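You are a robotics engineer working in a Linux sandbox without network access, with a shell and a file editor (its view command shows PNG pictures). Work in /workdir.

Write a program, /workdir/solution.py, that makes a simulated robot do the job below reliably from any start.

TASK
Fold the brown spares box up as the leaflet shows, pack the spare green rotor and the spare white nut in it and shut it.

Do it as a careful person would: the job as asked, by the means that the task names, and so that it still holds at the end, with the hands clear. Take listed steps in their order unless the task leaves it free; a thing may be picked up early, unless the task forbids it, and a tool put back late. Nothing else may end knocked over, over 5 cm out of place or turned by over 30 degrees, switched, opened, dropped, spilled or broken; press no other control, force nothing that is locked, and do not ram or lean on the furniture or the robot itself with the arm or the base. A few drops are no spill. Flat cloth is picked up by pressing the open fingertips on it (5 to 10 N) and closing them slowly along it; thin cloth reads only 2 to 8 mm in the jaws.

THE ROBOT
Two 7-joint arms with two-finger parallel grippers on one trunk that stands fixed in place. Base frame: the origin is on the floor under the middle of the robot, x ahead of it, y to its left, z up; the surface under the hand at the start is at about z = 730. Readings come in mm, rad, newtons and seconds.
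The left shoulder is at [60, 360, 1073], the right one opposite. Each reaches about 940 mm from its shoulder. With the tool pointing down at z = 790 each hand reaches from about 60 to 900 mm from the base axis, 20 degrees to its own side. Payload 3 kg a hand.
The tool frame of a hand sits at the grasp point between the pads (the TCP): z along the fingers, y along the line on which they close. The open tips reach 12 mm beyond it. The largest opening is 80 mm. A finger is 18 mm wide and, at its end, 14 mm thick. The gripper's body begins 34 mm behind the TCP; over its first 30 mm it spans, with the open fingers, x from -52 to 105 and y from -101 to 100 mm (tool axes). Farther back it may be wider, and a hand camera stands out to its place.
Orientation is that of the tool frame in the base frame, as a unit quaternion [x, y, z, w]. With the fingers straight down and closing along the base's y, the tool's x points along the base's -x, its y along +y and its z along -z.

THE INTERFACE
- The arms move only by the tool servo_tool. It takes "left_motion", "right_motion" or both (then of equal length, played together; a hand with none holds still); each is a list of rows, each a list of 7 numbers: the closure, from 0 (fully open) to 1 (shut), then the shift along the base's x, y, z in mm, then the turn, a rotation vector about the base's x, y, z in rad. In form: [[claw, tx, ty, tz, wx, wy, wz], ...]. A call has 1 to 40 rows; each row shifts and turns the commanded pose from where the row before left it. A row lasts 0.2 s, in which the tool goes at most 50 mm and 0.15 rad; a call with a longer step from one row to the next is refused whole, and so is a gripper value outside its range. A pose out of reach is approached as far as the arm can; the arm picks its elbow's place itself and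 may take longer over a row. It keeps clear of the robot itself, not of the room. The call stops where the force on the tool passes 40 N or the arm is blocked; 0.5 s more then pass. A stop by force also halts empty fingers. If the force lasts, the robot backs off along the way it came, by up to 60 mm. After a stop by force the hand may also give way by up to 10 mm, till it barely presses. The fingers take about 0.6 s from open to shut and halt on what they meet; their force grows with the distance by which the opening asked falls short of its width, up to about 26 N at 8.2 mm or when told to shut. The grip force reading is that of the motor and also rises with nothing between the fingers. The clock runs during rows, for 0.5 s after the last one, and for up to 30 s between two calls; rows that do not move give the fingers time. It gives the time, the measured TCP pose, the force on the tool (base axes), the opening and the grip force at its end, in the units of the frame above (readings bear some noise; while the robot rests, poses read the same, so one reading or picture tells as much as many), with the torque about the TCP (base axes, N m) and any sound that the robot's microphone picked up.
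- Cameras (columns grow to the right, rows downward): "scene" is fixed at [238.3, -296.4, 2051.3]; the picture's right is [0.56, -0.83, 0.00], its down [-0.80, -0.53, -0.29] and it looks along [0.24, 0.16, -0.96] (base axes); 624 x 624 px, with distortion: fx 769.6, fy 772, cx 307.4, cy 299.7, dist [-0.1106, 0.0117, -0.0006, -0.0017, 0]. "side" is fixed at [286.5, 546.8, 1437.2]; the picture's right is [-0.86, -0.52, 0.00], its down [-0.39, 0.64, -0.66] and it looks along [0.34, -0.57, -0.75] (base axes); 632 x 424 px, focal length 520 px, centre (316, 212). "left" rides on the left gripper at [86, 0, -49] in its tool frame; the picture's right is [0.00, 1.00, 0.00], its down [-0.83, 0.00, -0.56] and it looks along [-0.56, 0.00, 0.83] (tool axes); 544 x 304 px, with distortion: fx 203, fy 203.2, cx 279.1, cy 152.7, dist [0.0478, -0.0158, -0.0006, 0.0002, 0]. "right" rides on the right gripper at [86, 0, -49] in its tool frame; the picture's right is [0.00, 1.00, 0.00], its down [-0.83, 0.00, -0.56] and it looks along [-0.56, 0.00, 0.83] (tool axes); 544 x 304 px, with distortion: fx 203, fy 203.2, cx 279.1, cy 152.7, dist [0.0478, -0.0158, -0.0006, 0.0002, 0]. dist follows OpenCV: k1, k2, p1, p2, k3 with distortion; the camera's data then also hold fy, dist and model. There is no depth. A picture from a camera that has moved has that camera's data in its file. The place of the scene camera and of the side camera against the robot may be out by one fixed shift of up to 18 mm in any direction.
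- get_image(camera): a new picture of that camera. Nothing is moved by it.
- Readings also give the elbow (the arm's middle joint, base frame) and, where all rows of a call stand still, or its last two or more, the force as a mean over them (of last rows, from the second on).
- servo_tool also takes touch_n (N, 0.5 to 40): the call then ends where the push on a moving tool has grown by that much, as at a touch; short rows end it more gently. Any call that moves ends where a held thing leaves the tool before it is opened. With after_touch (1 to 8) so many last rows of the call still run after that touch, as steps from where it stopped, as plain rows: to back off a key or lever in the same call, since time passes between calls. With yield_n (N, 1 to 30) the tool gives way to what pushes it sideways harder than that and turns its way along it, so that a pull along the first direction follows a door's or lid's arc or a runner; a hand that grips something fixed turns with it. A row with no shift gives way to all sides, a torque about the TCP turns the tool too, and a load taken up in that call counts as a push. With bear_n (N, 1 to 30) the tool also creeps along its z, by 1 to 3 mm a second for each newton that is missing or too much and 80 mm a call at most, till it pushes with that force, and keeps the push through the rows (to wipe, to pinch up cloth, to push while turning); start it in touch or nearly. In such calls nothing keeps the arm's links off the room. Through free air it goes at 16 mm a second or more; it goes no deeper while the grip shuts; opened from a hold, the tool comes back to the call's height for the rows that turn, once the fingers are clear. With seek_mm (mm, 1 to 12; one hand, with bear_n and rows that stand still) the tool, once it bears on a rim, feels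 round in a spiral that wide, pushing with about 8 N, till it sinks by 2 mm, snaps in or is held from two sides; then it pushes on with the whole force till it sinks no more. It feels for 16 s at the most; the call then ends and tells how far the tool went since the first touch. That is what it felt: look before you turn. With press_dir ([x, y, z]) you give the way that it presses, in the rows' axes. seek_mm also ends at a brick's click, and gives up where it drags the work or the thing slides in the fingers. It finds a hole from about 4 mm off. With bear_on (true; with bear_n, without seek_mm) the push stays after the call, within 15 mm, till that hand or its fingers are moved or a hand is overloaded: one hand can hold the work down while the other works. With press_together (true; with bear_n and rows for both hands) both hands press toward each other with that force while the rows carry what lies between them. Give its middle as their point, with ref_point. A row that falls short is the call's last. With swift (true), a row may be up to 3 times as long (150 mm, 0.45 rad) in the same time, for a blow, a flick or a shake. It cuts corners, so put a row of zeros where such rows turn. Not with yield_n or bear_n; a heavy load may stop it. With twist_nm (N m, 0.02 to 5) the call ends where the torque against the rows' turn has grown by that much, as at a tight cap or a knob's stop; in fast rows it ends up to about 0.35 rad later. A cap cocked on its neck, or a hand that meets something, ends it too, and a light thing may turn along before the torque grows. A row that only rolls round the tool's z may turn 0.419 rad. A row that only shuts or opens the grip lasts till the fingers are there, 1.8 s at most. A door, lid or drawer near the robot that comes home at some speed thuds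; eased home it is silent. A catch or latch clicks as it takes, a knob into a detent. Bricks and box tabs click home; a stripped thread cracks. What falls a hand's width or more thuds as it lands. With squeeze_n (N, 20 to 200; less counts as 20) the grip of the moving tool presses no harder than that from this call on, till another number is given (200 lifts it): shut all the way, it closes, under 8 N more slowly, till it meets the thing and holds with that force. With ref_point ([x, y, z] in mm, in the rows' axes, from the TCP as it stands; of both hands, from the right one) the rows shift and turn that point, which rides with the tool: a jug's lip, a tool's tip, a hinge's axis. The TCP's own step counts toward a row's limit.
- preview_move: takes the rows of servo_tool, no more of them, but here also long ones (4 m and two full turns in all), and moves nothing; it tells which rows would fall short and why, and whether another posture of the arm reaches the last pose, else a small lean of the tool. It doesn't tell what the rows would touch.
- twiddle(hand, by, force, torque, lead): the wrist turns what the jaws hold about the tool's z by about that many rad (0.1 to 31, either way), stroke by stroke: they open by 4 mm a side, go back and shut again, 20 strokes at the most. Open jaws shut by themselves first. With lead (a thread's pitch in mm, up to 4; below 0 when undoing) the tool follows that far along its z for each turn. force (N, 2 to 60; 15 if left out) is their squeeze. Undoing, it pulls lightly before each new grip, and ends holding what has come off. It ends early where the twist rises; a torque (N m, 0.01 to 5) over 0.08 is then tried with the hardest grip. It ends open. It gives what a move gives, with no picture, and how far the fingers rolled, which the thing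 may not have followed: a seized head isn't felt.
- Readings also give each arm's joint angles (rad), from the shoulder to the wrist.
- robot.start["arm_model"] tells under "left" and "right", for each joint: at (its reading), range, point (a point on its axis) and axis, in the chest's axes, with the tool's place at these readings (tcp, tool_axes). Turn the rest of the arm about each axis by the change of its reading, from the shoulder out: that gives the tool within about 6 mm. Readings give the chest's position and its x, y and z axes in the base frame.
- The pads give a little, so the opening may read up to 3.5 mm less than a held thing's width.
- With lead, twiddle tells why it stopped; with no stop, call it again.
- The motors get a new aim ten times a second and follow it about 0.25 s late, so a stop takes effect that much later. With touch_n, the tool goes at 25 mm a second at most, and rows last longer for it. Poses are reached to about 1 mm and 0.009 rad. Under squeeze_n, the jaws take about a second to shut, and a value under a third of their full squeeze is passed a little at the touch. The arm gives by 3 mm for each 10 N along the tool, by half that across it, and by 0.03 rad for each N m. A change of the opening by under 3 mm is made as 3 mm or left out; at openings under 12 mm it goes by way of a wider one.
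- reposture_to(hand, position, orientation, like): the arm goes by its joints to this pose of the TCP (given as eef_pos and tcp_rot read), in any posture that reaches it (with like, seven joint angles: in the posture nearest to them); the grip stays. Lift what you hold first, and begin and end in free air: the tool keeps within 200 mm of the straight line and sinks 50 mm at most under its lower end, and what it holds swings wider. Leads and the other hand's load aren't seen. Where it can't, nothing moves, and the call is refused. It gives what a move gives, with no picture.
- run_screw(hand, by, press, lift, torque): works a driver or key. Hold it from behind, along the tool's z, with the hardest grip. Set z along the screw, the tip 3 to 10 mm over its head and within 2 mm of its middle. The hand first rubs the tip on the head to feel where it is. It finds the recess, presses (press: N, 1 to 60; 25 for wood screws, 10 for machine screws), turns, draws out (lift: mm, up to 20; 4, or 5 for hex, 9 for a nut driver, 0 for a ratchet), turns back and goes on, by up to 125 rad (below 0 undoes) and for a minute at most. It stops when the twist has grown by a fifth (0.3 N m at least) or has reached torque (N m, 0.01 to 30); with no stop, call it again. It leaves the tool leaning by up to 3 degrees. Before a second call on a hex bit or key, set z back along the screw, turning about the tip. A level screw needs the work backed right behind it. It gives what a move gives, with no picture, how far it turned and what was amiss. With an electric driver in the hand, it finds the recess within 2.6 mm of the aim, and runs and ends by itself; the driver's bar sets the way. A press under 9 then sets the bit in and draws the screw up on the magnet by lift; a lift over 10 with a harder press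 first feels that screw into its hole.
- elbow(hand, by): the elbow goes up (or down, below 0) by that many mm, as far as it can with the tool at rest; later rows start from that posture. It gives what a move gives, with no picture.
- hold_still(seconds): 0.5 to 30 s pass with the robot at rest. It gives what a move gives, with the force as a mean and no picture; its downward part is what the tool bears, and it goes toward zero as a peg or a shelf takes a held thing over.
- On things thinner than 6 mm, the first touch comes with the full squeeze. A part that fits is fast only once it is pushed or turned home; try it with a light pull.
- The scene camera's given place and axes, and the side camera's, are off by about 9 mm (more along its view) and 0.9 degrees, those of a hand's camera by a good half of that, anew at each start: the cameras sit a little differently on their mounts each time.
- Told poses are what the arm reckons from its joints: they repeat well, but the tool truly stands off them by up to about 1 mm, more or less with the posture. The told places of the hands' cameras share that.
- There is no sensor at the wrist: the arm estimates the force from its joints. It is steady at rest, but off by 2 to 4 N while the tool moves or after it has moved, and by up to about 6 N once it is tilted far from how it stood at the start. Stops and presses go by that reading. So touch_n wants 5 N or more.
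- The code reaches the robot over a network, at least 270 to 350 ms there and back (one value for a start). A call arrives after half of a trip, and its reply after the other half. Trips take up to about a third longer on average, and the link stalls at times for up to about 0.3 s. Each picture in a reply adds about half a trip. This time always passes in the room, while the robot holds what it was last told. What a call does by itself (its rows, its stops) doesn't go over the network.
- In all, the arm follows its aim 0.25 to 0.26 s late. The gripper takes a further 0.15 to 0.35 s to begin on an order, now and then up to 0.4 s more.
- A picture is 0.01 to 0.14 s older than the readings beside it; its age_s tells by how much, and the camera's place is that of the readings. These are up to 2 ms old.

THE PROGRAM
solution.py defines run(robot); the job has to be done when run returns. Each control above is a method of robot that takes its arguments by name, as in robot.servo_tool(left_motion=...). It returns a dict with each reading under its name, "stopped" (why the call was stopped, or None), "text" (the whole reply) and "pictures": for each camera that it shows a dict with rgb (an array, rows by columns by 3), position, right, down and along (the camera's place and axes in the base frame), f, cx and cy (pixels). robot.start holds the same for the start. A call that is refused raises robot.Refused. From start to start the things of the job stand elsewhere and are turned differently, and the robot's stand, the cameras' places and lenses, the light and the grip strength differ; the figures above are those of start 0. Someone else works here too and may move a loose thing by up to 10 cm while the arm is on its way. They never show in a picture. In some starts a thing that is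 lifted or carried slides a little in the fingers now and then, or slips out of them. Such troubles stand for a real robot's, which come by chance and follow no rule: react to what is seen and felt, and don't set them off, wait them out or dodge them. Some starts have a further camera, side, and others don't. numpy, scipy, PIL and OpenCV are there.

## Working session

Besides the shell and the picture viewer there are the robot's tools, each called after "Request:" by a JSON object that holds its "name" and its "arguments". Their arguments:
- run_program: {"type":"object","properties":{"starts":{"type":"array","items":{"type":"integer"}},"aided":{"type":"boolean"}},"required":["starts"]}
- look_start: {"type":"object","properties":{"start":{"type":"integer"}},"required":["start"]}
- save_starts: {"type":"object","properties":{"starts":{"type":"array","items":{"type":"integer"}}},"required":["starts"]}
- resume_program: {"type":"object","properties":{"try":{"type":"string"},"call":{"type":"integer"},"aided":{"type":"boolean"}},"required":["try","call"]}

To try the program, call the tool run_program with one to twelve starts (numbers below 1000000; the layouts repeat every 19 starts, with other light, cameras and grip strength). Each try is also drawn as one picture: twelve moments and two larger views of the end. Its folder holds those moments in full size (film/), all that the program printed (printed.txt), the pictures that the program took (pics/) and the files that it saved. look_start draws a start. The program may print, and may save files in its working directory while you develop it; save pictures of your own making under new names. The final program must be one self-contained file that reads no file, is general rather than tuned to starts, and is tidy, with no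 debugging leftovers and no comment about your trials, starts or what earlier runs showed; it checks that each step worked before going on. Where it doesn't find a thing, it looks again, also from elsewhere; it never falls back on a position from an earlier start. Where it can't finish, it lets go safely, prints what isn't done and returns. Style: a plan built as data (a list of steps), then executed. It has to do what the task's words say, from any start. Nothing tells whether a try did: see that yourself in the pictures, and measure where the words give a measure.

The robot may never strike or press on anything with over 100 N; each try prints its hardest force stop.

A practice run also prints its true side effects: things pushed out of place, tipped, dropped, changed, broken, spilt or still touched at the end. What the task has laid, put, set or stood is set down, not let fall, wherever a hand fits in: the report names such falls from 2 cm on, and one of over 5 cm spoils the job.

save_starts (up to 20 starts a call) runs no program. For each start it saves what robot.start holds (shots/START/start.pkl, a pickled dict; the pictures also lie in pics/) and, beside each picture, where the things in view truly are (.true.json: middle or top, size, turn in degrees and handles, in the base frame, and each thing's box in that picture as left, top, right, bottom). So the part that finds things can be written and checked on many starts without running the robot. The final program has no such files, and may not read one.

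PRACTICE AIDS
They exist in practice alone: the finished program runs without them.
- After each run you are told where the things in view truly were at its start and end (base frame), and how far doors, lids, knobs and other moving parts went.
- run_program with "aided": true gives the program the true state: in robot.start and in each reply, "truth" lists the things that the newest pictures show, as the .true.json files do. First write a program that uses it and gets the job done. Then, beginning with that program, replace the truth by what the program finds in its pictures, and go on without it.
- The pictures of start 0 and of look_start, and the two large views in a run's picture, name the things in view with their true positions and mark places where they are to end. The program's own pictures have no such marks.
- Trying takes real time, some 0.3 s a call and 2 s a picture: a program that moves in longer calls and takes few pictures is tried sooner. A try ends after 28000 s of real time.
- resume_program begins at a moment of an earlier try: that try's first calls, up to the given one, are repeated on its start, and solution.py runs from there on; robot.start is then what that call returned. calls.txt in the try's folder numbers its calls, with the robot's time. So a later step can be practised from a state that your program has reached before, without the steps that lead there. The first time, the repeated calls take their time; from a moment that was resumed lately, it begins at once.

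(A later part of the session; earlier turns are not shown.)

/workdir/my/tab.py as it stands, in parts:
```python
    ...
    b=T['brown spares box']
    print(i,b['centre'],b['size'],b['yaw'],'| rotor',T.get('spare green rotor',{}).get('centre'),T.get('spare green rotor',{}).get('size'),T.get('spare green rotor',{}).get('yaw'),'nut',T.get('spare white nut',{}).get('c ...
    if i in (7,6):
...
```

```bash
cd /workdir; sed -i "s/T\['spares box leaflet'\]\['centre'\],T\['spares box leaflet'\]\['yaw'\]/T.get('spares box leaflet',{}).get('centre'),T.get('spares box leaflet',{}).get('yaw')/" my/tab.py; python3 my/tab.py
```

```text
['time_s', 'things'] {'time_s': 0.0}
0 [541.0, -29.0, 731.0] [193.0, 178.0, 3.0] -7.0 | rotor [562.0, -396.0, 746.0] [86.0, 94.0, 24.0] -139.0 nut [550.0, -301.0, 743.0] [28.0, 28.0, 18.0] leaf [903.0, -4.0, 863.0] -87.0 ['scene', 'right', 'left', 'side'] [617.0, -10.6, 981.5] [444.8, -470.2, 1051.1] [-0.1, -0.0, 1073.0]
1 [505.0, -36.0, 731.0] [193.0, 178.0, 3.0] -20.0 | rotor [533.0, -379.0, 746.0] [86.0, 94.0, 24.0] 158.0 nut [612.0, -324.0, 743.0] [28.0, 28.0, 18.0] leaf [915.0, 24.0, 863.0] -88.0 ['scene', 'right', 'left', 'side'] [663.9, 33.4, 1029.0] [454.3, -405.1, 969.0] [-0.0, 0.1, 1072.8]
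2 [535.0, -1.0, 731.0] [193.0, 178.0, 3.0] 5.0 | rotor [594.0, -282.0, 746.0] [86.0, 94.0, 24.0] -38.0 nut [504.0, -313.0, 743.0] [28.0, 28.0, 18.0] leaf None None ['scene', 'right', 'left', 'side'] [479.0, 73.0, 1004.2] [458.5, -269.8, 980.4] [-0.1, 0.1, 1073.0]
3 [588.0, -5.0, 731.0] [193.0, 178.0, 3.0] 2.0 | rotor [538.0, -287.0, 746.0] [86.0, 94.0, 24.0] 46.0 nut [558.0, -381.0, 743.0] [28.0, 28.0, 18.0] leaf [969.0, 38.0, 863.0] -84.0 ['scene', 'right', 'left', 'side'] [686.2, 129.3, 1016.5] [468.3, -296.2, 1049.3] [-0.0, 0.1, 1073.1]
4 [476.0, 54.0, 731.0] [193.0, 178.0, 3.0] -15.0 | rotor [496.0, -352.0, 746.0] [86.0, 94.0, 24.0] -2.0 nut [441.0, -430.0, 743.0] [28.0, 28.0, 18.0] leaf [798.0, -57.0, 863.0] -90.0 ['scene', 'right', 'left', 'side'] [633.1, 145.9, 1003.2] [426.8, -309.4, 1044.8] [-0.0, 0.1, 1073.0]
5 [422.0, -3.0, 731.0] [193.0, 178.0, 3.0] -21.0 | rotor [435.0, -359.0, 746.0] [86.0, 94.0, 24.0] 50.0 nut [461.0, -451.0, 743.0] [28.0, 28.0, 18.0] leaf [800.0, -19.0, 863.0] -82.0 ['scene', 'right', 'left', 'side'] [542.8, 40.2, 1050.0] [518.1, -422.6, 1003.8] [0.1, -0.1, 1073.0]
6 [511.0, 91.0, 731.0] [193.0, 178.0, 3.0] -6.0 | rotor [403.0, -259.0, 746.0] [86.0, 94.0, 24.0] 165.0 nut [475.0, -195.0, 743.0] [28.0, 28.0, 18.0] leaf [798.0, -10.0, 863.0] -102.0 ['scene', 'right', 'left', 'side'] [617.9, 225.2, 1014.9] [585.4, -283.8, 990.1] [-0.0, 0.0, 1073.1]
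    {'name': 'brown spares box', 'centre': [511.0, 91.0, 731.0], 'size': [193.0, 178.0, 3.0], 'yaw': -6.0, 'tilt': 0, 'foot_top_z': [730.0, 733.0], 'box': [91, -9, 238, 80]}
    {'name': 'spare green rotor', 'centre': [403.0, -259.0, 746.0], 'size': [86.0, 94.0, 24.0], 'yaw': 165.0, 'tilt': 0, 'foot_top_z': [734.0, 758.0]}
    {'name': 'brown spares box inside', 'top': [511.0, 93.0, 733.0], 'size': [166.0, 141.0], 'yaw': -6.0}
    {'name': 'spare white nut', 'centre': [475.0, -195.0, 743.0], 'size': [28.0, 28.0, 18.0], 'yaw': 135.0, 'tilt': 0, 'foot_top_z': [734.0, 752.0]}
    brown spares box right back ear [119.8 113.1   0. ] piv [120.7  86.1   0. ] ax [1. 0. 0.] [array([115.6, 133.8,   0. ])] 0.0 [90.0, 0.0]
    brown spares box right lid wing [110.1 224.7   0. ] piv [ 91.3 221.8   0. ] ax [ 0. -1.  0.] [array([123. , 236.1,   0. ])] 0.0 [90.0, 0.0]
    brown spares box back wall [ -0.9 113.5   0. ] piv [-0.4 89.5  0. ] ax [1. 0. 0.] [] -0.0 [90.0, 0.0]
    {'name': 'grey tray', 'centre': [431.0, -239.0, 735.0], 'size': [130.0, 200.0, 10.0], 'yaw': 135.0, 'tilt': 0, 'foot_top_z': [730.0, 740.0]}
    brown spares box lid [ -1.2 222.1   0. ] piv [ -0.4 137.7   0. ] ax [1. 0. 0.] [] 0.0 [90.0, 0.0]
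    brown spares box right side [120.6   0.6   0. ] piv [96.5  0.1  0. ] ax [ 0. -1.  0.] [] 0.0 [90.0, 0.0]
    {'name': 'yellow t-shirt', 'centre': [829.0, -353.0, 765.0], 'corners': [[727.0, -289.0, 738.0], [791.0, -438.0, 740.0], [938.0, -421.0, 734.0], [857.0, -253.0, 736.0]], 'top_z': 858.0, 'own_corners': [[910.0, -358.0, 732.0], [834.0, -376.0, 731.0], [813.0, -255.0, 731.0], [890.0, -426.0, 733.0]], 'lies_open': 0.17, 'neck': [737.0, -300.0, 732.0]}
    brown spares box inner wall [   0.4 -166.9    0. ] piv [   0.  -143.8    0. ] ax [-1. -0.  0.] [array([ 1.00e-01, -1.83e+02,  0.00e+00])] -0.0 [90.0, 0.0]
    brown spares box lid flap [ -0.9 324.7   0. ] piv [ -0.9 305.6   0. ] ax [1. 0. 0.] [array([ -1.3, 337.7,   0. ])] 0.0 [90.0, 0.0]
    {'name': 'spares box leaflet', 'centre': [798.0, -10.0, 863.0], 'size': [420.0, 193.0, 265.0], 'yaw': -102.0, 'tilt': 0, 'foot_top_z': [730.0, 995.0], 'box': [-5, 106, 269, 312]}
    brown spares box left back ear [-121.5  112.9    0. ] piv [-121.6   85.8    0. ] ax [1. 0. 0.] [array([-111.5,  133.1,    0. ])] 0.0 [90.0, 0.0]
    brown spares box left lid wing [-111.1  224.6    0. ] piv [-92.7 221.5   0. ] ax [-0.  1.  0.] [array([-124.3,  235.3,    0. ])] 0.0 [90.0, 0.0]
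7 [641.0, -5.0, 731.0] [193.0, 178.0, 3.0] 3.0 | rotor [570.0, -367.0, 746.0] [86.0, 94.0, 24.0] 75.0 nut [633.0, -439.0, 743.0] [28.0, 28.0, 18.0] leaf None None ['scene', 'right', 'left', 'side'] [482.7, 49.0, 1006.9] [555.2, -378.2, 1052.9] [0.0, 0.2, 1073.1]
    {'name': 'brown spares box', 'centre': [641.0, -5.0, 731.0], 'size': [193.0, 178.0, 3.0], 'yaw': 3.0, 'tilt': 0, 'foot_top_z': [730.0, 733.0], 'box': [192, 113, 296, 198]}
    {'name': 'spare green rotor', 'centre': [570.0, -367.0, 746.0], 'size': [86.0, 94.0, 24.0], 'yaw': 75.0, 'tilt': 0, 'foot_top_z': [734.0, 758.0], 'box': [-5, 102, 64, 153]}
    {'name': 'brown spares box inside', 'top': [641.0, -3.0, 733.0], 'size': [166.0, 141.0], 'yaw': 3.0}
    {'name': 'spare white nut', 'centre': [633.0, -439.0, 743.0], 'size': [28.0, 28.0, 18.0], 'yaw': 45.0, 'tilt': 0, 'foot_top_z': [734.0, 752.0], 'box': [3, 153, 29, 170]}
    brown spares box left back ear [-121.3  111.5    0. ] piv [-121.7   84.5    0. ] ax [1.   0.01 0.  ] [array([-112.2,  132.1,    0. ])] 0.0 [90.0, 0.0]
    brown spares box left side [-121.2   -0.7    0. ] piv [-97.2  -0.9   0. ] ax [-0.01  1.    0.  ] [] 0.0 [90.0, 0.0]
    brown spares box back wall [ -1.1 113.2   0. ] piv [-1.3 89.2  0. ] ax [1.   0.01 0.  ] [] -0.0 [90.0, 0.0]
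    brown spares box left lid wing [-112.5  223.2    0. ] piv [-93.6 221.2   0. ] ax [-0.01  1.    0.  ] [array([-125.9,  234.9,    0. ])] 0.0 [90.0, 0.0]
    {'name': 'grey tray', 'centre': [590.0, -395.0, 735.0], 'size': [130.0, 200.0, 10.0], 'yaw': 45.0, 'tilt': 0, 'foot_top_z': [730.0, 740.0], 'box': [-5, 75, 86, 188]}
    brown spares box left front ear [-120.2 -115.9    0. ] piv [-120.7  -86.8    0. ] ax [-1.   -0.01  0.  ] [array([-110.4, -138.4,    0. ])] -0.0 [90.0, 0.0]
    brown spares box lid [ -2.4 221.4   0. ] piv [ -1.8 137.3   0. ] ax [1.   0.01 0.  ] [] 0.0 [90.0, 0.0]
    brown spares box front wall [ 1.000e-01 -1.132e+02  0.000e+00] piv [  0.3 -89.1   0. ] ax [-1.   -0.01  0.  ] [] -0.0 [90.0, 0.0]
    brown spares box wall top [   0.7 -140.2    0. ] piv [   0.8 -137.2    0. ] ax [-1.   -0.01  0.  ] [] -0.0 [90.0, 0.0]
    brown spares box inner wall [   1.2 -167.3    0. ] piv [   0.5 -144.2    0. ] ax [-1.   -0.01  0.  ] [array([   1.4, -183.3,    0. ])] 0.0 [90.0, 0.0]
    brown spares box right back ear [119.1 113.9   0. ] piv [120.7  86.8   0. ] ax [1.   0.01 0.  ] [array([115.2, 134.2,   0. ])] 0.0 [90.0, 0.0]
    brown spares box right side [120.2   0.7   0. ] piv [96.2  1.   0. ] ax [ 0.01 -1.    0.  ] [] 0.0 [90.0, 0.0]
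8 [498.0, 40.0, 731.0] [193.0, 178.0, 3.0] -12.0 | rotor [566.0, -328.0, 746.0] [86.0, 94.0, 24.0] 169.0 nut [634.0, -260.0, 743.0] [28.0, 28.0, 18.0] leaf None None ['scene', 'right', 'left', 'side'] [576.8, 141.8, 1028.1] [525.1, -307.5, 1021.4] [0.0, 0.2, 1073.0]
9 [467.0, 1.0, 731.0] [193.0, 178.0, 3.0] 24.0 | rotor [490.0, -362.0, 746.0] [86.0, 94.0, 24.0] -95.0 nut [415.0, -302.0, 743.0] [28.0, 28.0, 18.0] leaf [854.0, 51.0, 863.0] -99.0 ['scene', 'right', 'left', 'side'] [644.9, 26.1, 979.2] [445.2, -336.8, 1039.5] [0.1, 0.2, 1073.2]
10 [409.0, -62.0, 731.0] [193.0, 178.0, 3.0] -19.0 | rotor [390.0, -334.0, 746.0] [86.0, 94.0, 24.0] 105.0 nut [481.0, -363.0, 743.0] [28.0, 28.0, 18.0] leaf None None ['scene', 'right', 'left', 'side'] [483.8, -36.1, 978.4] [332.9, -449.8, 1007.0] [-0.2, -0.1, 1073.2]
11 [611.0, 74.0, 731.0] [193.0, 178.0, 3.0] -8.0 | rotor [586.0, -297.0, 746.0] [86.0, 94.0, 24.0] 19.0 nut [562.0, -389.0, 743.0] [28.0, 28.0, 18.0] leaf None None ['scene', 'right', 'left', 'side'] [573.0, 96.5, 1063.4] [495.4, -258.7, 1027.9] [0.1, 0.0, 1073.2]
12 [526.0, -3.0, 731.0] [193.0, 178.0, 3.0] -4.0 | rotor [609.0, -348.0, 746.0] [86.0, 94.0, 24.0] 41.0 nut [623.0, -443.0, 743.0] [28.0, 28.0, 18.0] leaf None None ['scene', 'right', 'left', 'side'] [539.1, 14.1, 1033.6] [422.1, -405.3, 1017.7] [0.0, 0.1, 1072.9]
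13 [591.0, -103.0, 731.0] [193.0, 178.0, 3.0] -16.0 | rotor [571.0, -460.0, 746.0] [86.0, 94.0, 24.0] -115.0 nut [521.0, -378.0, 743.0] [28.0, 28.0, 18.0] leaf None None ['scene', 'right', 'left', 'side'] [632.0, 20.4, 1019.9] [447.8, -500.2, 988.0] [-0.1, -0.0, 1073.1]
14 [500.0, 12.0, 731.0] [193.0, 178.0, 3.0] -13.0 | rotor [583.0, -353.0, 746.0] [86.0, 94.0, 24.0] -113.0 nut [530.0, -273.0, 743.0] [28.0, 28.0, 18.0] leaf None None ['scene', 'right', 'left', 'side'] [479.2, 74.5, 1011.4] [471.7, -389.4, 1022.9] [-0.1, 0.1, 1073.0]
15 [593.0, -70.0, 731.0] [193.0, 178.0, 3.0] -13.0 | rotor [511.0, -347.0, 746.0] [86.0, 94.0, 24.0] -64.0 nut [417.0, -334.0, 743.0] [28.0, 28.0, 18.0] leaf [919.0, -14.0, 863.0] -90.0 ['scene', 'right', 'left', 'side'] [650.0, 120.0, 966.4] [395.3, -396.0, 1047.7] [0.0, -0.0, 1073.0]
16 [474.0, 76.0, 731.0] [193.0, 178.0, 3.0] 14.0 | rotor [504.0, -333.0, 746.0] [86.0, 94.0, 24.0] -25.0 nut [422.0, -383.0, 743.0] [28.0, 28.0, 18.0] leaf None None ['scene', 'right', 'left', 'side'] [482.4, 49.0, 989.3] [508.4, -391.5, 1057.7] [-0.1, -0.0, 1073.2]
17 [509.0, 46.0, 731.0] [193.0, 178.0, 3.0] -10.0 | rotor [492.0, -372.0, 746.0] [86.0, 94.0, 24.0] -103.0 nut [426.0, -302.0, 743.0] [28.0, 28.0, 18.0] leaf None None ['scene', 'right', 'left', 'side'] [480.6, 66.0, 973.6] [455.2, -368.9, 1002.2] [-0.1, -0.1, 1073.0]
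18 [582.0, -29.0, 731.0] [193.0, 178.0, 3.0] 32.0 | rotor [496.0, -350.0, 746.0] [86.0, 94.0, 24.0] 123.0 nut [592.0, -351.0, 743.0] [28.0, 28.0, 18.0] leaf None None ['scene', 'right', 'left', 'side'] [482.9, 47.5, 994.5] [413.4, -435.2, 1071.0] [0.0, 0.0, 1072.9]
```

```bash
cd /workdir; cat > solution.py <<'E'
import numpy as np, pickle
from scipy.spatial.transform import Rotation as Ro
from PIL import Image
def pose(r,h): return np.array(r[h+'_eef_pos'],float), Ro.from_quat(r[h+'_tcp_rot'])
def frame(z,y):
    z=np.array(z,float); z/=np.linalg.norm(z); y=np.array(y,float); y-=z*(y@z); y/=np.linalg.norm(y)
    return Ro.from_matrix(np.c_[np.cross(y,z),y,z])
def run(robot):
    st={'r':robot.start}
    print([t['name'] for t in robot.start['truth']])
    def go(h,p,R,g=0):
        p0,R0=pose(st['r'],h)
        d=np.array(p)-p0; w=(R*R0.inv()).as_rotvec()
        n=int(max(1,np.ceil(np.linalg.norm(d)/40),np.ceil(np.linalg.norm(w)/0.12)))
        r=robot.servo_tool(**{h+'_motion':[[g,*(d/n),*(w/n)]]*n})
        st['r']=r; print(r['text']); print(list(r['pictures']))
        return r
    T={t['name']:t for t in robot.start['truth']}
    L=np.array(T['spares box leaflet']['centre'])
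    go('right',[445,-470,1050],frame([0,0,-1],[0,1,0]))
    # camera looks along (-0.56,0,0.83) tool
    k=0
    for dy,dz in [(0,0),(110,70),(0,70),(-110,70),(-110,-10),(0,-10),(110,-10),(110,-70),(-40,-70)]:
        pitch=np.radians(30)
        look=np.array([np.cos(pitch),0,-np.sin(pitch)])
        tgt=L+[ -10+dz*0.5,dy,dz]
        dist=260 if k==0 else 185
        cam=tgt-look*dist
        a=pitch+np.radians(34)
        R=frame([np.cos(a),0,-np.sin(a)],[0,1,0])
        p=cam-R.apply([86,0,-49])
        print('target',p)
        go('left',p,R)
        r=robot.get_image(camera='left')
        print(r['text'])
        Image.fromarray(r['pictures']['left']['rgb']).save(f'leaf{k}.png'); k+=1
    go('left',[500,300,1050],frame([0,0,-1],[0,1,0]))
    r=robot.get_image(camera='scene')
    r=robot.get_image(camera='side')
E
```

```text
(no output)
```

Request:
{"name": "run_program", "arguments": {"starts": [0], "aided": true}}

```text
start 0: the program ran to its end; ended at 28 s after 22 calls; force stops 0; side effects: none; picture: runs/002_start0/film.png
truly, at the start (base frame, mm): brown spares box middle [541.0, -29.0, 731.0], turned -7.0 degrees; spare green rotor middle [562.0, -396.0, 746.0], turned -139.0 degrees; brown spares box inside top [541.0, -27.0, 733.0], turned -7.0 degrees; spare white nut middle [550.0, -301.0, 743.0], turned -169.0 degrees; brown spares box right side middle [661.0, -43.0, 731.0], turned to 0.0 degrees (shut 90.0, open 0.0); brown spares box right back ear middle [674.0, 69.0, 731.0], turned to 0.0 degrees (shut 90.0, open 0.0); brown spares box back wall middle [554.0, 83.0, 731.0], turned to -0.0 degrees (shut 90.0, open 0.0); brown spares box right front ear middle [647.0, -157.0, 731.0], turned to -0.0 degrees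 (shut 90.0, open 0.0); brown spares box front wall middle [528.0, -142.0, 731.0], turned to -0.0 degrees (shut 90.0, open 0.0); brown spares box wall top middle [525.0, -169.0, 731.0], turned to -0.0 degrees (shut 90.0, open 0.0); brown spares box left side middle [421.0, -15.0, 731.0], turned to 0.0 degrees (shut 90.0, open 0.0); brown spares box right lid wing middle [677.0, 181.0, 731.0], turned to 0.0 degrees (shut 90.0, open 0.0); spares box leaflet middle [903.0, -4.0, 863.0], turned -87.0 degrees; brown spares box lid middle [567.0, 191.0, 731.0], turned to 0.0 degrees (shut 90.0, open 0.0); brown spares box inner wall middle [521.0, -196.0, 731.0], turned to 0.0 degrees (shut 90.0, open 0.0); brown spares box left back ear middle [435.0, 97.0, 731.0], turned to 0.0 degrees (shut 90.0, open 0.0)
truly, at the end (base frame, mm): brown spares box middle [541.0, -29.0, 731.0], turned -7.0 degrees; spare green rotor middle [562.0, -396.0, 746.0], turned -139.0 degrees; brown spares box inside top [541.0, -27.0, 733.0], turned -7.0 degrees; spare white nut middle [550.0, -301.0, 743.0], turned -169.0 degrees; brown spares box lid flap middle [579.0, 293.0, 731.0], turned to 0.0 degrees (shut 90.0, open 0.0); brown spares box left lid wing middle [458.0, 207.0, 731.0], turned to 0.0 degrees (shut 90.0, open 0.0); brown spares box lid middle [567.0, 191.0, 731.0], turned to 0.0 degrees (shut 90.0, open 0.0); grey tray middle [562.0, -362.0, 735.0], turned -169.0 degrees; brown spares box left back ear middle [435.0, 97.0, 731.0], turned to 0.0 degrees (shut 90.0, open 0.0); brown spares box right lid wing middle [677.0, 181.0, 731.0], turned to 0.0 degrees (shut 90.0, open 0.0); brown spares box back wall middle [554.0, 83.0, 731.0], turned to -0.0 degrees (shut 90.0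, open 0.0); brown spares box inner wall middle [521.0, -196.0, 731.0], turned to 0.0 degrees (shut 90.0, open 0.0); brown spares box right back ear middle [674.0, 69.0, 731.0], turned to 0.0 degrees (shut 90.0, open 0.0); brown spares box wall top middle [525.0, -169.0, 731.0], turned to -0.0 degrees (shut 90.0, open 0.0)
truly, parts that move: brown spares box right side turns from 90 (shut) to 0 (open) degrees: 0 at the start, 0 to 0 on the way, 0 at the end; brown spares box right back ear turns from 90 (shut) to 0 (open) degrees: 0 at the start, 0 to 0 on the way, 0 at the end; brown spares box back wall turns from 90 (shut) to 0 (open) degrees: -0 at the start, -0 to -0 on the way, -0 at the end; brown spares box right front ear turns from 90 (shut) to 0 (open) degrees: -0 at the start, -0 to -0 on the way, -0 at the end; brown spares box front wall turns from 90 (shut) to 0 (open) degrees: -0 at the start, -0 to -0 on the way, -0 at the end; brown spares box wall top turns from 90 (shut) to 0 (open) degrees: -0 at the start, -0 to -0 on the way, -0 at the end; brown spares box left side turns from 90 (shut) to 0 (open) degrees: 0 at the start, 0 to 0 on the way, 0 at the end; brown spares box right lid wing turns from 90 (shut) to 0 (open) degrees: 0 at the start, 0 to 0 on the way, 0 at the end

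target [796.56177447 106.         879.15901036]
t: 19.8
left_eef_pos: [795.6, 105.9, 879.3]
left_tcp_rot: [-0.001, 0.974, -0.001, 0.225]
left_force: [-1.4, -2.6, 0.0]
left_ft_torque: [0.24, -0.1, 0.12]
left_gripper_width: 80.0
left_finger_force: 0.0
left_joint angles: [0.532, 0.792, -0.225, 1.567, -0.04, 0.374, 0.443]
left_elbow: [312.0, 233.0, 1237.8]
right_eef_pos: [444.8, -470.2, 1050.0]
right_tcp_rot: [-0.001, 1.0, 0.0, -0.001]
right_force: [-0.6, -0.7, -3.4]
right_ft_torque: [-0.08, -0.19, -0.11]
right_gripper_width: 80.0
right_finger_force: 0.0
right_joint angles: [-0.284, -0.426, 0.005, 2.566, 0.003, 1.002, -0.283]
right_elbow: [7.1, -343.9, 1395.1]
left joints allow a turn about the tool's z of: [4.538, -2.094]
chest position: [-0.1, -0.1, 1073.0]
chest axes: [[1.0, 0.0001, -0.0001], [-0.0001, 1.0, 0.0001], [0.0001, -0.0001, 1.0]]
[]
taken
target [796.56177447 -44.         879.15901036]
t: 22.8
left_eef_pos: [797.5, -42.4, 879.7]
left_tcp_rot: [-0.001, 0.975, -0.001, 0.224]
left_force: [-1.7, -2.1, 0.4]
left_ft_torque: [0.08, -0.12, 0.16]
left_gripper_width: 80.0
left_finger_force: 0.1
left_joint angles: [0.684, 1.026, -0.251, 1.126, -0.054, 0.621, 0.635]
left_elbow: [314.0, 179.1, 1168.0]
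right_eef_pos: [444.7, -470.1, 1050.2]
right_tcp_rot: [-0.001, 1.0, 0.0, 0.0]
right_force: [0.4, -0.2, -3.2]
right_ft_torque: [-0.11, -0.05, -0.09]
right_gripper_width: 80.0
right_finger_force: 0.0
right_joint angles: [-0.284, -0.426, 0.005, 2.566, 0.003, 1.002, -0.283]
right_elbow: [7.1, -343.9, 1395.1]
left joints allow a turn about the tool's z of: [4.538, -1.745]
chest position: [-0.1, -0.0, 1073.0]
chest axes: [[1.0, 0.0, 0.0], [0.0, 1.0, 0.0], [0.0, 0.0, 1.0]]
[]
taken
t: 26.8
left_eef_pos: [499.4, 299.3, 1048.9]
left_tcp_rot: [0.001, 1.0, 0.001, 0.001]
left_force: [-1.7, -1.1, -0.7]
left_ft_torque: [0.2, -0.11, 0.02]
left_gripper_width: 80.0
left_finger_force: 0.2
left_joint angles: [0.503, -0.307, -0.351, 2.443, -0.127, 0.988, 0.236]
left_elbow: [55.0, 394.7, 1397.9]
right_eef_pos: [445.2, -470.2, 1049.6]
right_tcp_rot: [-0.001, 1.0, 0.001, -0.001]
right_force: [-0.1, -0.6, -3.7]
right_ft_torque: [0.05, -0.1, 0.13]
right_gripper_width: 80.0
right_finger_force: 0.1
right_joint angles: [-0.284, -0.426, 0.005, 2.566, 0.003, 1.002, -0.283]
right_elbow: [7.1, -343.9, 1395.1]
left joints allow a turn about the tool's z of: [4.538, -1.92]
chest position: [0.1, -0.3, 1073.0]
chest axes: [[1.0, 0.0001, -0.0002], [-0.0001, 1.0, 0.0003], [0.0002, -0.0003, 1.0]]
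[]
```

```bash
cd /workdir; ls -R runs/002_start0 | head -70; cat runs/002_start0/calls.txt | head; head -30 runs/002_start0/printed.txt; python3 -c "
from PIL import Image
for k in range(9):
    im=Image.open(f'runs/002_start0/leaf{k}.png').rotate(180)
    im.resize((544*3,304*3),Image.LANCZOS).save(f'my/leaf{k}.png')
"
```

```text
runs/002_start0:
calls.txt
film
film.png
leaf0.png
leaf1.png
leaf2.png
leaf3.png
leaf4.png
leaf5.png
leaf6.png
leaf7.png
leaf8.png
pics
printed.txt
solution.py

runs/002_start0/film:
00_0s.png
01_6s.png
02_6s.png
03_11s.png
04_11s.png
05_18s.png
06_18s.png
07_23s.png
08_23s.png
09_27s.png
10_27s.png
11_28s.png

runs/002_start0/pics:
000_left.json
000_left.png
000_right.json
000_right.png
000_scene.json
000_scene.png
000_side.json
000_side.png
003_left.json
003_left.png
006_left.json
006_left.png
008_left.json
008_left.png
011_left.json
011_left.png
013_left.json
013_left.png
015_left.json
015_left.png
018_left.json
018_left.png
020_left.json
020_left.png
022_left.json
022_left.png
025_scene.json
025_scene.png
026_side.json
026_side.png
1 0.9 s servo_tool
2 2.7 s servo_tool
3 3.0 s get_image
4 5.7 s servo_tool
5 6.0 s get_image
6 8.6 s servo_tool
7 8.9 s get_image
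8 11.0 s servo_tool
9 11.3 s get_image
10 12.8 s servo_tool
['brown spares box', 'spare green rotor', 'brown spares box inside', 'spare white nut', 'brown spares box right side', 'brown spares box right back ear', 'brown spares box back wall', 'brown spares box right front ear', 'brown spares box front wall', 'brown spares box wall top', 'brown spares box left side', 'brown spares box right lid wing', 'spares box leaflet', 'brown spares box lid', 'brown spares box inner wall', 'brown spares box left back ear']
t: 0.9
left_eef_pos: [617.1, -10.6, 981.5]
left_tcp_rot: [0.0, 1.0, 0.001, -0.001]
left_force: [-0.1, 0.2, 0.4]
left_ft_torque: [-0.04, -0.01, 0.0]
left_gripper_width: 80.0
left_finger_force: 0.1
left_joint angles: [0.489, 0.454, 0.113, 1.677, -0.058, 1.018, 0.621]
left_elbow: [243.0, 252.1, 1320.9]
right_eef_pos: [444.6, -470.4, 1050.0]
right_tcp_rot: [-0.001, 1.0, 0.0, 0.0]
right_force: [-0.6, -1.0, -0.7]
right_ft_torque: [0.09, -0.13, 0.02]
right_gripper_width: 80.0
right_finger_force: 0.0
right_joint angles: [-0.284, -0.426, 0.005, 2.567, 0.003, 1.002, -0.283]
right_elbow: [7.1, -343.9, 1395.1]
right joints allow a turn about the tool's z of: [3.142, -4.189]
chest position: [-0.1, -0.0, 1073.0]
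chest axes: [[1.0, 0.0, 0.0], [0.0, 1.0, 0.0], [0.0, 0.0, 1.0]]
[]
target [766.60986919  -4.         986.65901036]
t: 2.7
left_eef_pos: [766.5, -4.4, 986.3]
left_tcp_rot: [0.003, 0.975, 0.001, 0.223]
left_force: [-1.6, 0.0, 0.0]
left_ft_torque: [-0.05, -0.16, 0.11]
left_gripper_width: 80.0
left_finger_force: 0.1
```

View /workdir/my/leaf0.png

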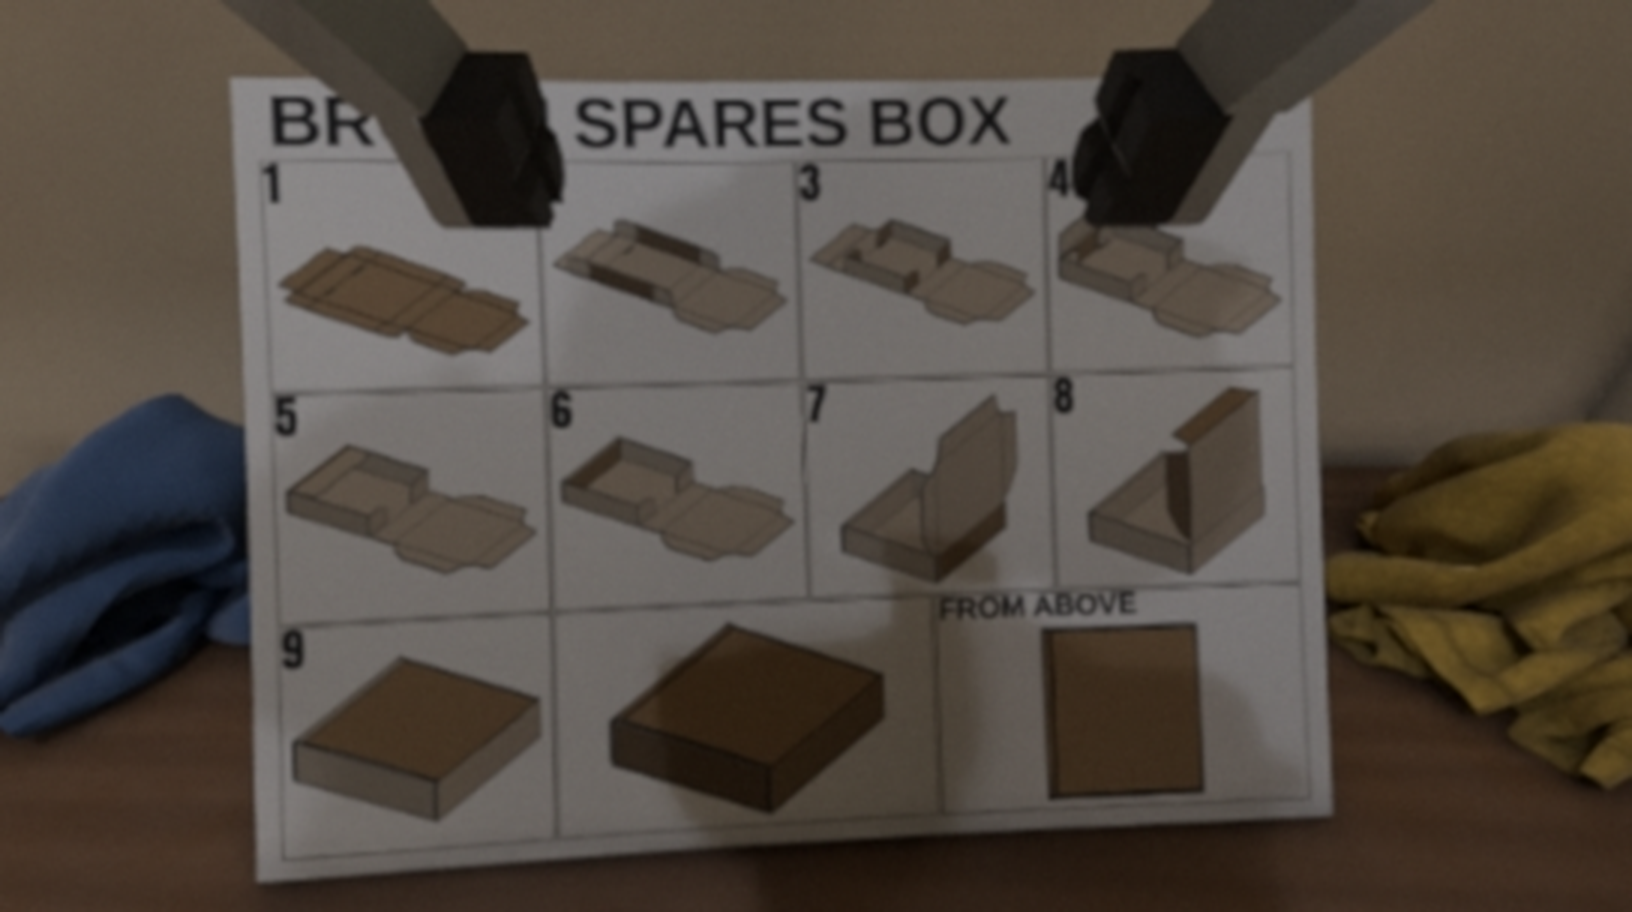

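```bash
cd /workdir; python3 -c "
from PIL import Image
import numpy as np
W=Image.new('RGB',(544*2*2,304*2*2))
for j,k in enumerate([4,6,7,8]):
    a=np.array(Image.open(f'runs/002_start0/leaf{k}.png').rotate(180)).astype(float)
    a=np.clip(a*1.9,0,255).astype('uint8')
    W.paste(Image.fromarray(a).resize((544*2,304*2),Image.LANCZOS),((j%2)*1088,(j//2)*608))
W.save('my/leafs.png')
im=Image.open('runs/002_start0/pics/025_scene.png'); im.resize((1872,1872),Image.LANCZOS).crop((200,300,1500,1400)).save('my/a.png')
"
```

```text
(no output)
```

View /workdir/my/leafs.png

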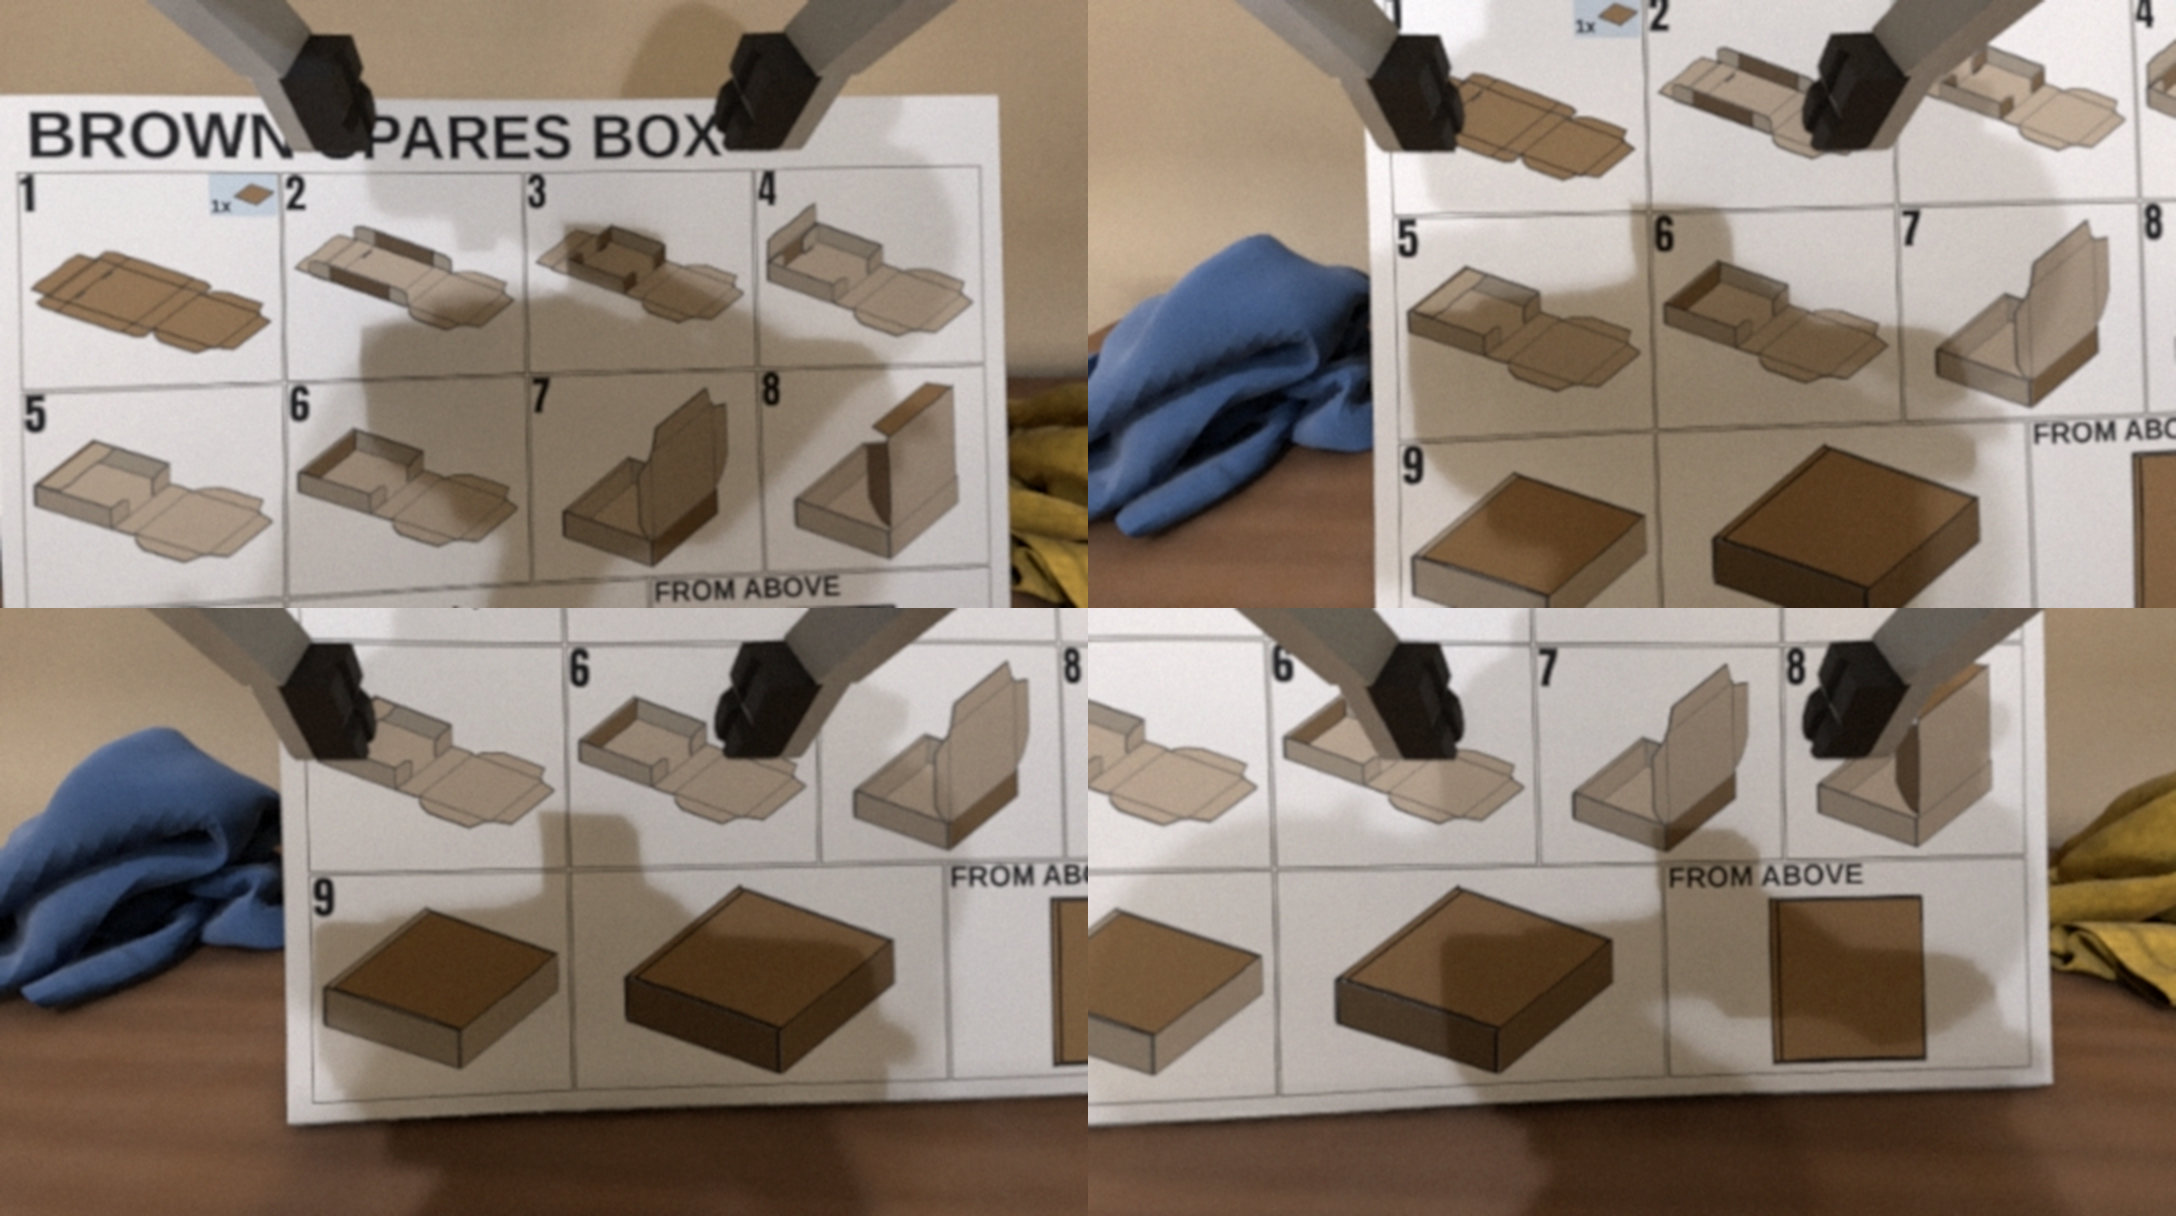

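View /workdir/runs/002_start0/film.png

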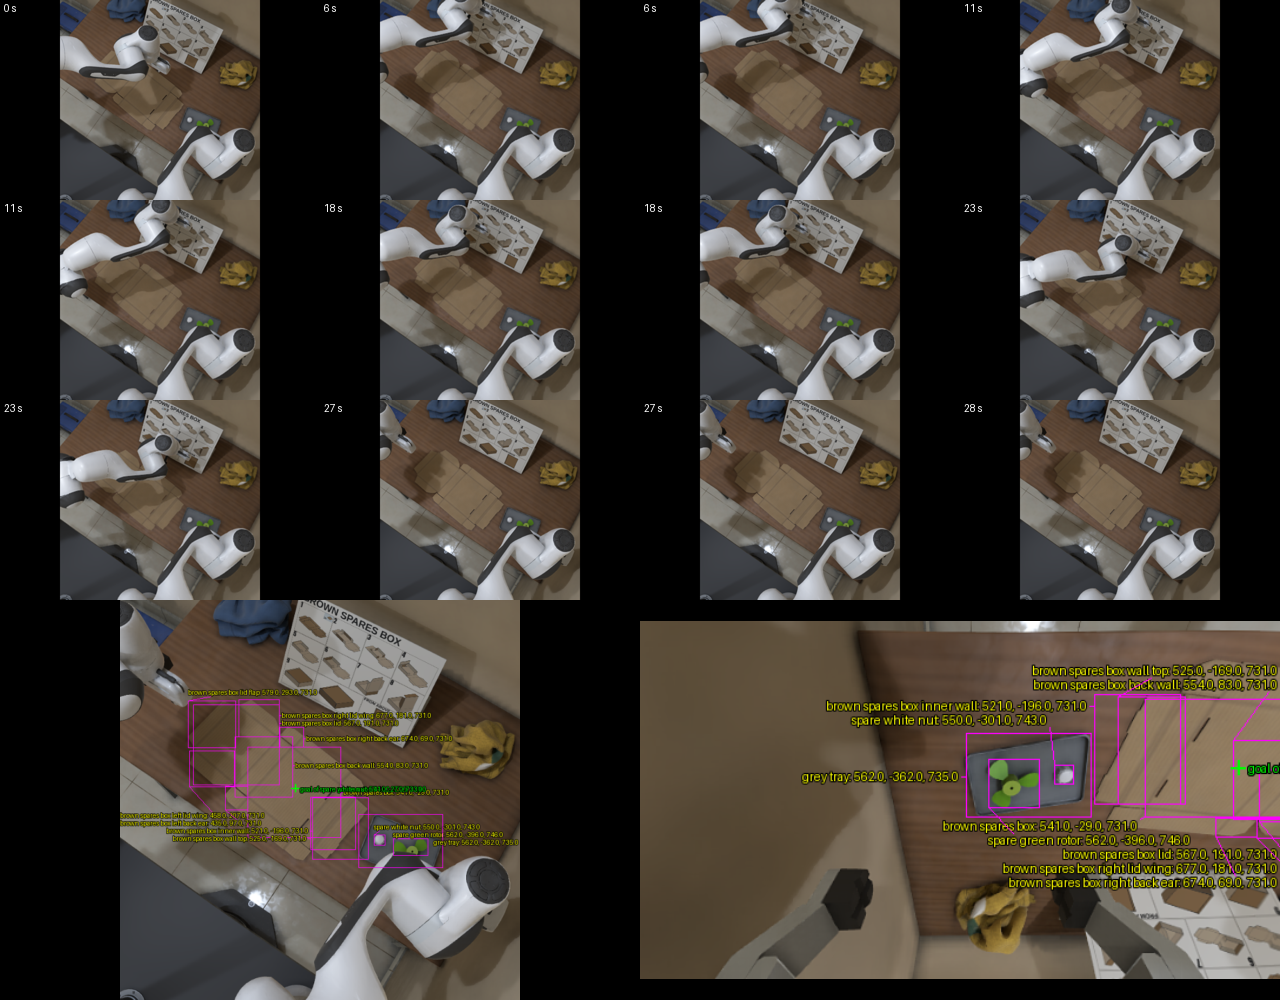

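```bash
cd /workdir; cat > lib.py <<'E'
import numpy as np, pickle, cv2, json
from scipy.spatial.transform import Rotation as Ro
from PIL import Image
np.set_printoptions(precision=1,suppress=True,linewidth=200)
def unit(v):
    v=np.array(v,float); return v/np.linalg.norm(v)
def frame(z,y=None,x=None):
    z=unit(z)
    if y is not None:
        y=np.array(y,float); y=unit(y-z*(y@z)); return Ro.from_matrix(np.c_[np.cross(y,z),y,z])
    x=np.array(x,float); x=unit(x-z*(x@z)); return Ro.from_matrix(np.c_[x,np.cross(z,x),z])
def project(pic,P):
    P=np.atleast_2d(P)-pic['position']
    z=P@pic['along']; x=P@pic['right']/z; y=P@pic['down']/z
    d=pic.get('dist')
    if d is not None:
        k1,k2,p1,p2,k3=d; r2=x*x+y*y; k=1+k1*r2+k2*r2*r2+k3*r2**3
        x,y=x*k+2*p1*x*y+p2*(r2+2*x*x), y*k+p1*(r2+2*y*y)+2*p2*x*y
    return np.c_[pic['cx']+pic['f']*x,pic['cy']+pic.get('fy',pic['f'])*y]
class Rig:
    def __init__(s,robot):
        s.robot=robot; s.r=robot.start; s.truth={}; s.n=0
        s.cmd={h:s.meas(h) for h in ('left','right')}
        s.g={h:round(1-s.r[h+'_gripper_width']/80,2) for h in ('left','right')}
        s.take(s.r)
    def take(s,r):
        for t in r.get('truth') or []: s.truth[t['name'].replace('brown spares box ','')]=t
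    def meas(s,h): return np.array(s.r[h+'_eef_pos'],float), Ro.from_quat(s.r[h+'_tcp_rot'])
    def pic(s,cam,name=None):
        r=s.robot.get_image(camera=cam); s.take(r); s.last_truth=r.get('truth')
        p=r['pictures'][cam]
        if name: pickle.dump(p,open(name+'.pkl','wb')); Image.fromarray(p['rgb']).save(name+'.png')
        return p
E
cat > solution.py <<'E'
import sys; sys.path.insert(0,'/workdir')
from lib import *
def run(robot):
    G=Rig(robot)
    def go(h,p,R,g=0):
        p0,R0=G.cmd[h]
        d=np.array(p)-p0; w=(R*R0.inv()).as_rotvec()
        n=int(max(1,np.ceil(np.linalg.norm(d)/40),np.ceil(np.linalg.norm(w)/0.12)))
        r=robot.servo_tool(**{h+'_motion':[[g,*(d/n),*(w/n)]]*n})
        G.r=r; G.cmd[h]=(np.array(p,float),R); m=G.meas(h)
        print(h,p,'err',m[0]-p,(m[1]*R.inv()).as_rotvec()*1000,r['stopped'],r[h+'_force'])
        return r
    b=G.truth['brown spares box']; c=np.array(b['centre']); Rb=Ro.from_euler('z',b['yaw'],degrees=True)
    k=0
    for v,hh in [(280,170),(150,170),(0,170),(-150,170),(60,330)]:
      for u in ([-80,80] if hh<200 else [0]):
        a=np.radians(34)
        R=Rb*frame([-np.sin(a),0,-np.cos(a)],[0,1,0])
        cam=c+Rb.apply([u,v,hh])
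        go('left',cam-R.apply([86,0,-49]),R)
        G.pic('left',f'top{k}'); k+=1
    go('left',[520,100,1000],frame([0,0,-1],[0,1,0]))
    R=frame([0,np.cos(np.radians(34)),-np.sin(np.radians(34))],x=[0,0,-1])
    go('right',[520,-300,1000],frame([0,0,-1],x=[0,-1,0]))
    go('right',np.array([520,-130,1000])-R.apply([86,0,-49]),R)
    G.pic('right','grip0')
    go('left',[520,100,1000],frame([0,0,-1],x=[0,1,0]))
    G.pic('right','grip1')
    go('left',[520,100,1000],frame([0,0,-1],x=[0,1,0]),1)
    go('left',[520,100,1000],frame([0,0,-1],x=[0,1,0]),1)
    G.pic('right','grip2')
    go('left',[520,30,1000],frame([0,0,-1],x=[0,1,0]),1)
    G.pic('right','grip3')
    G.pic('left','grip4')
E
```

```text
(no output)
```

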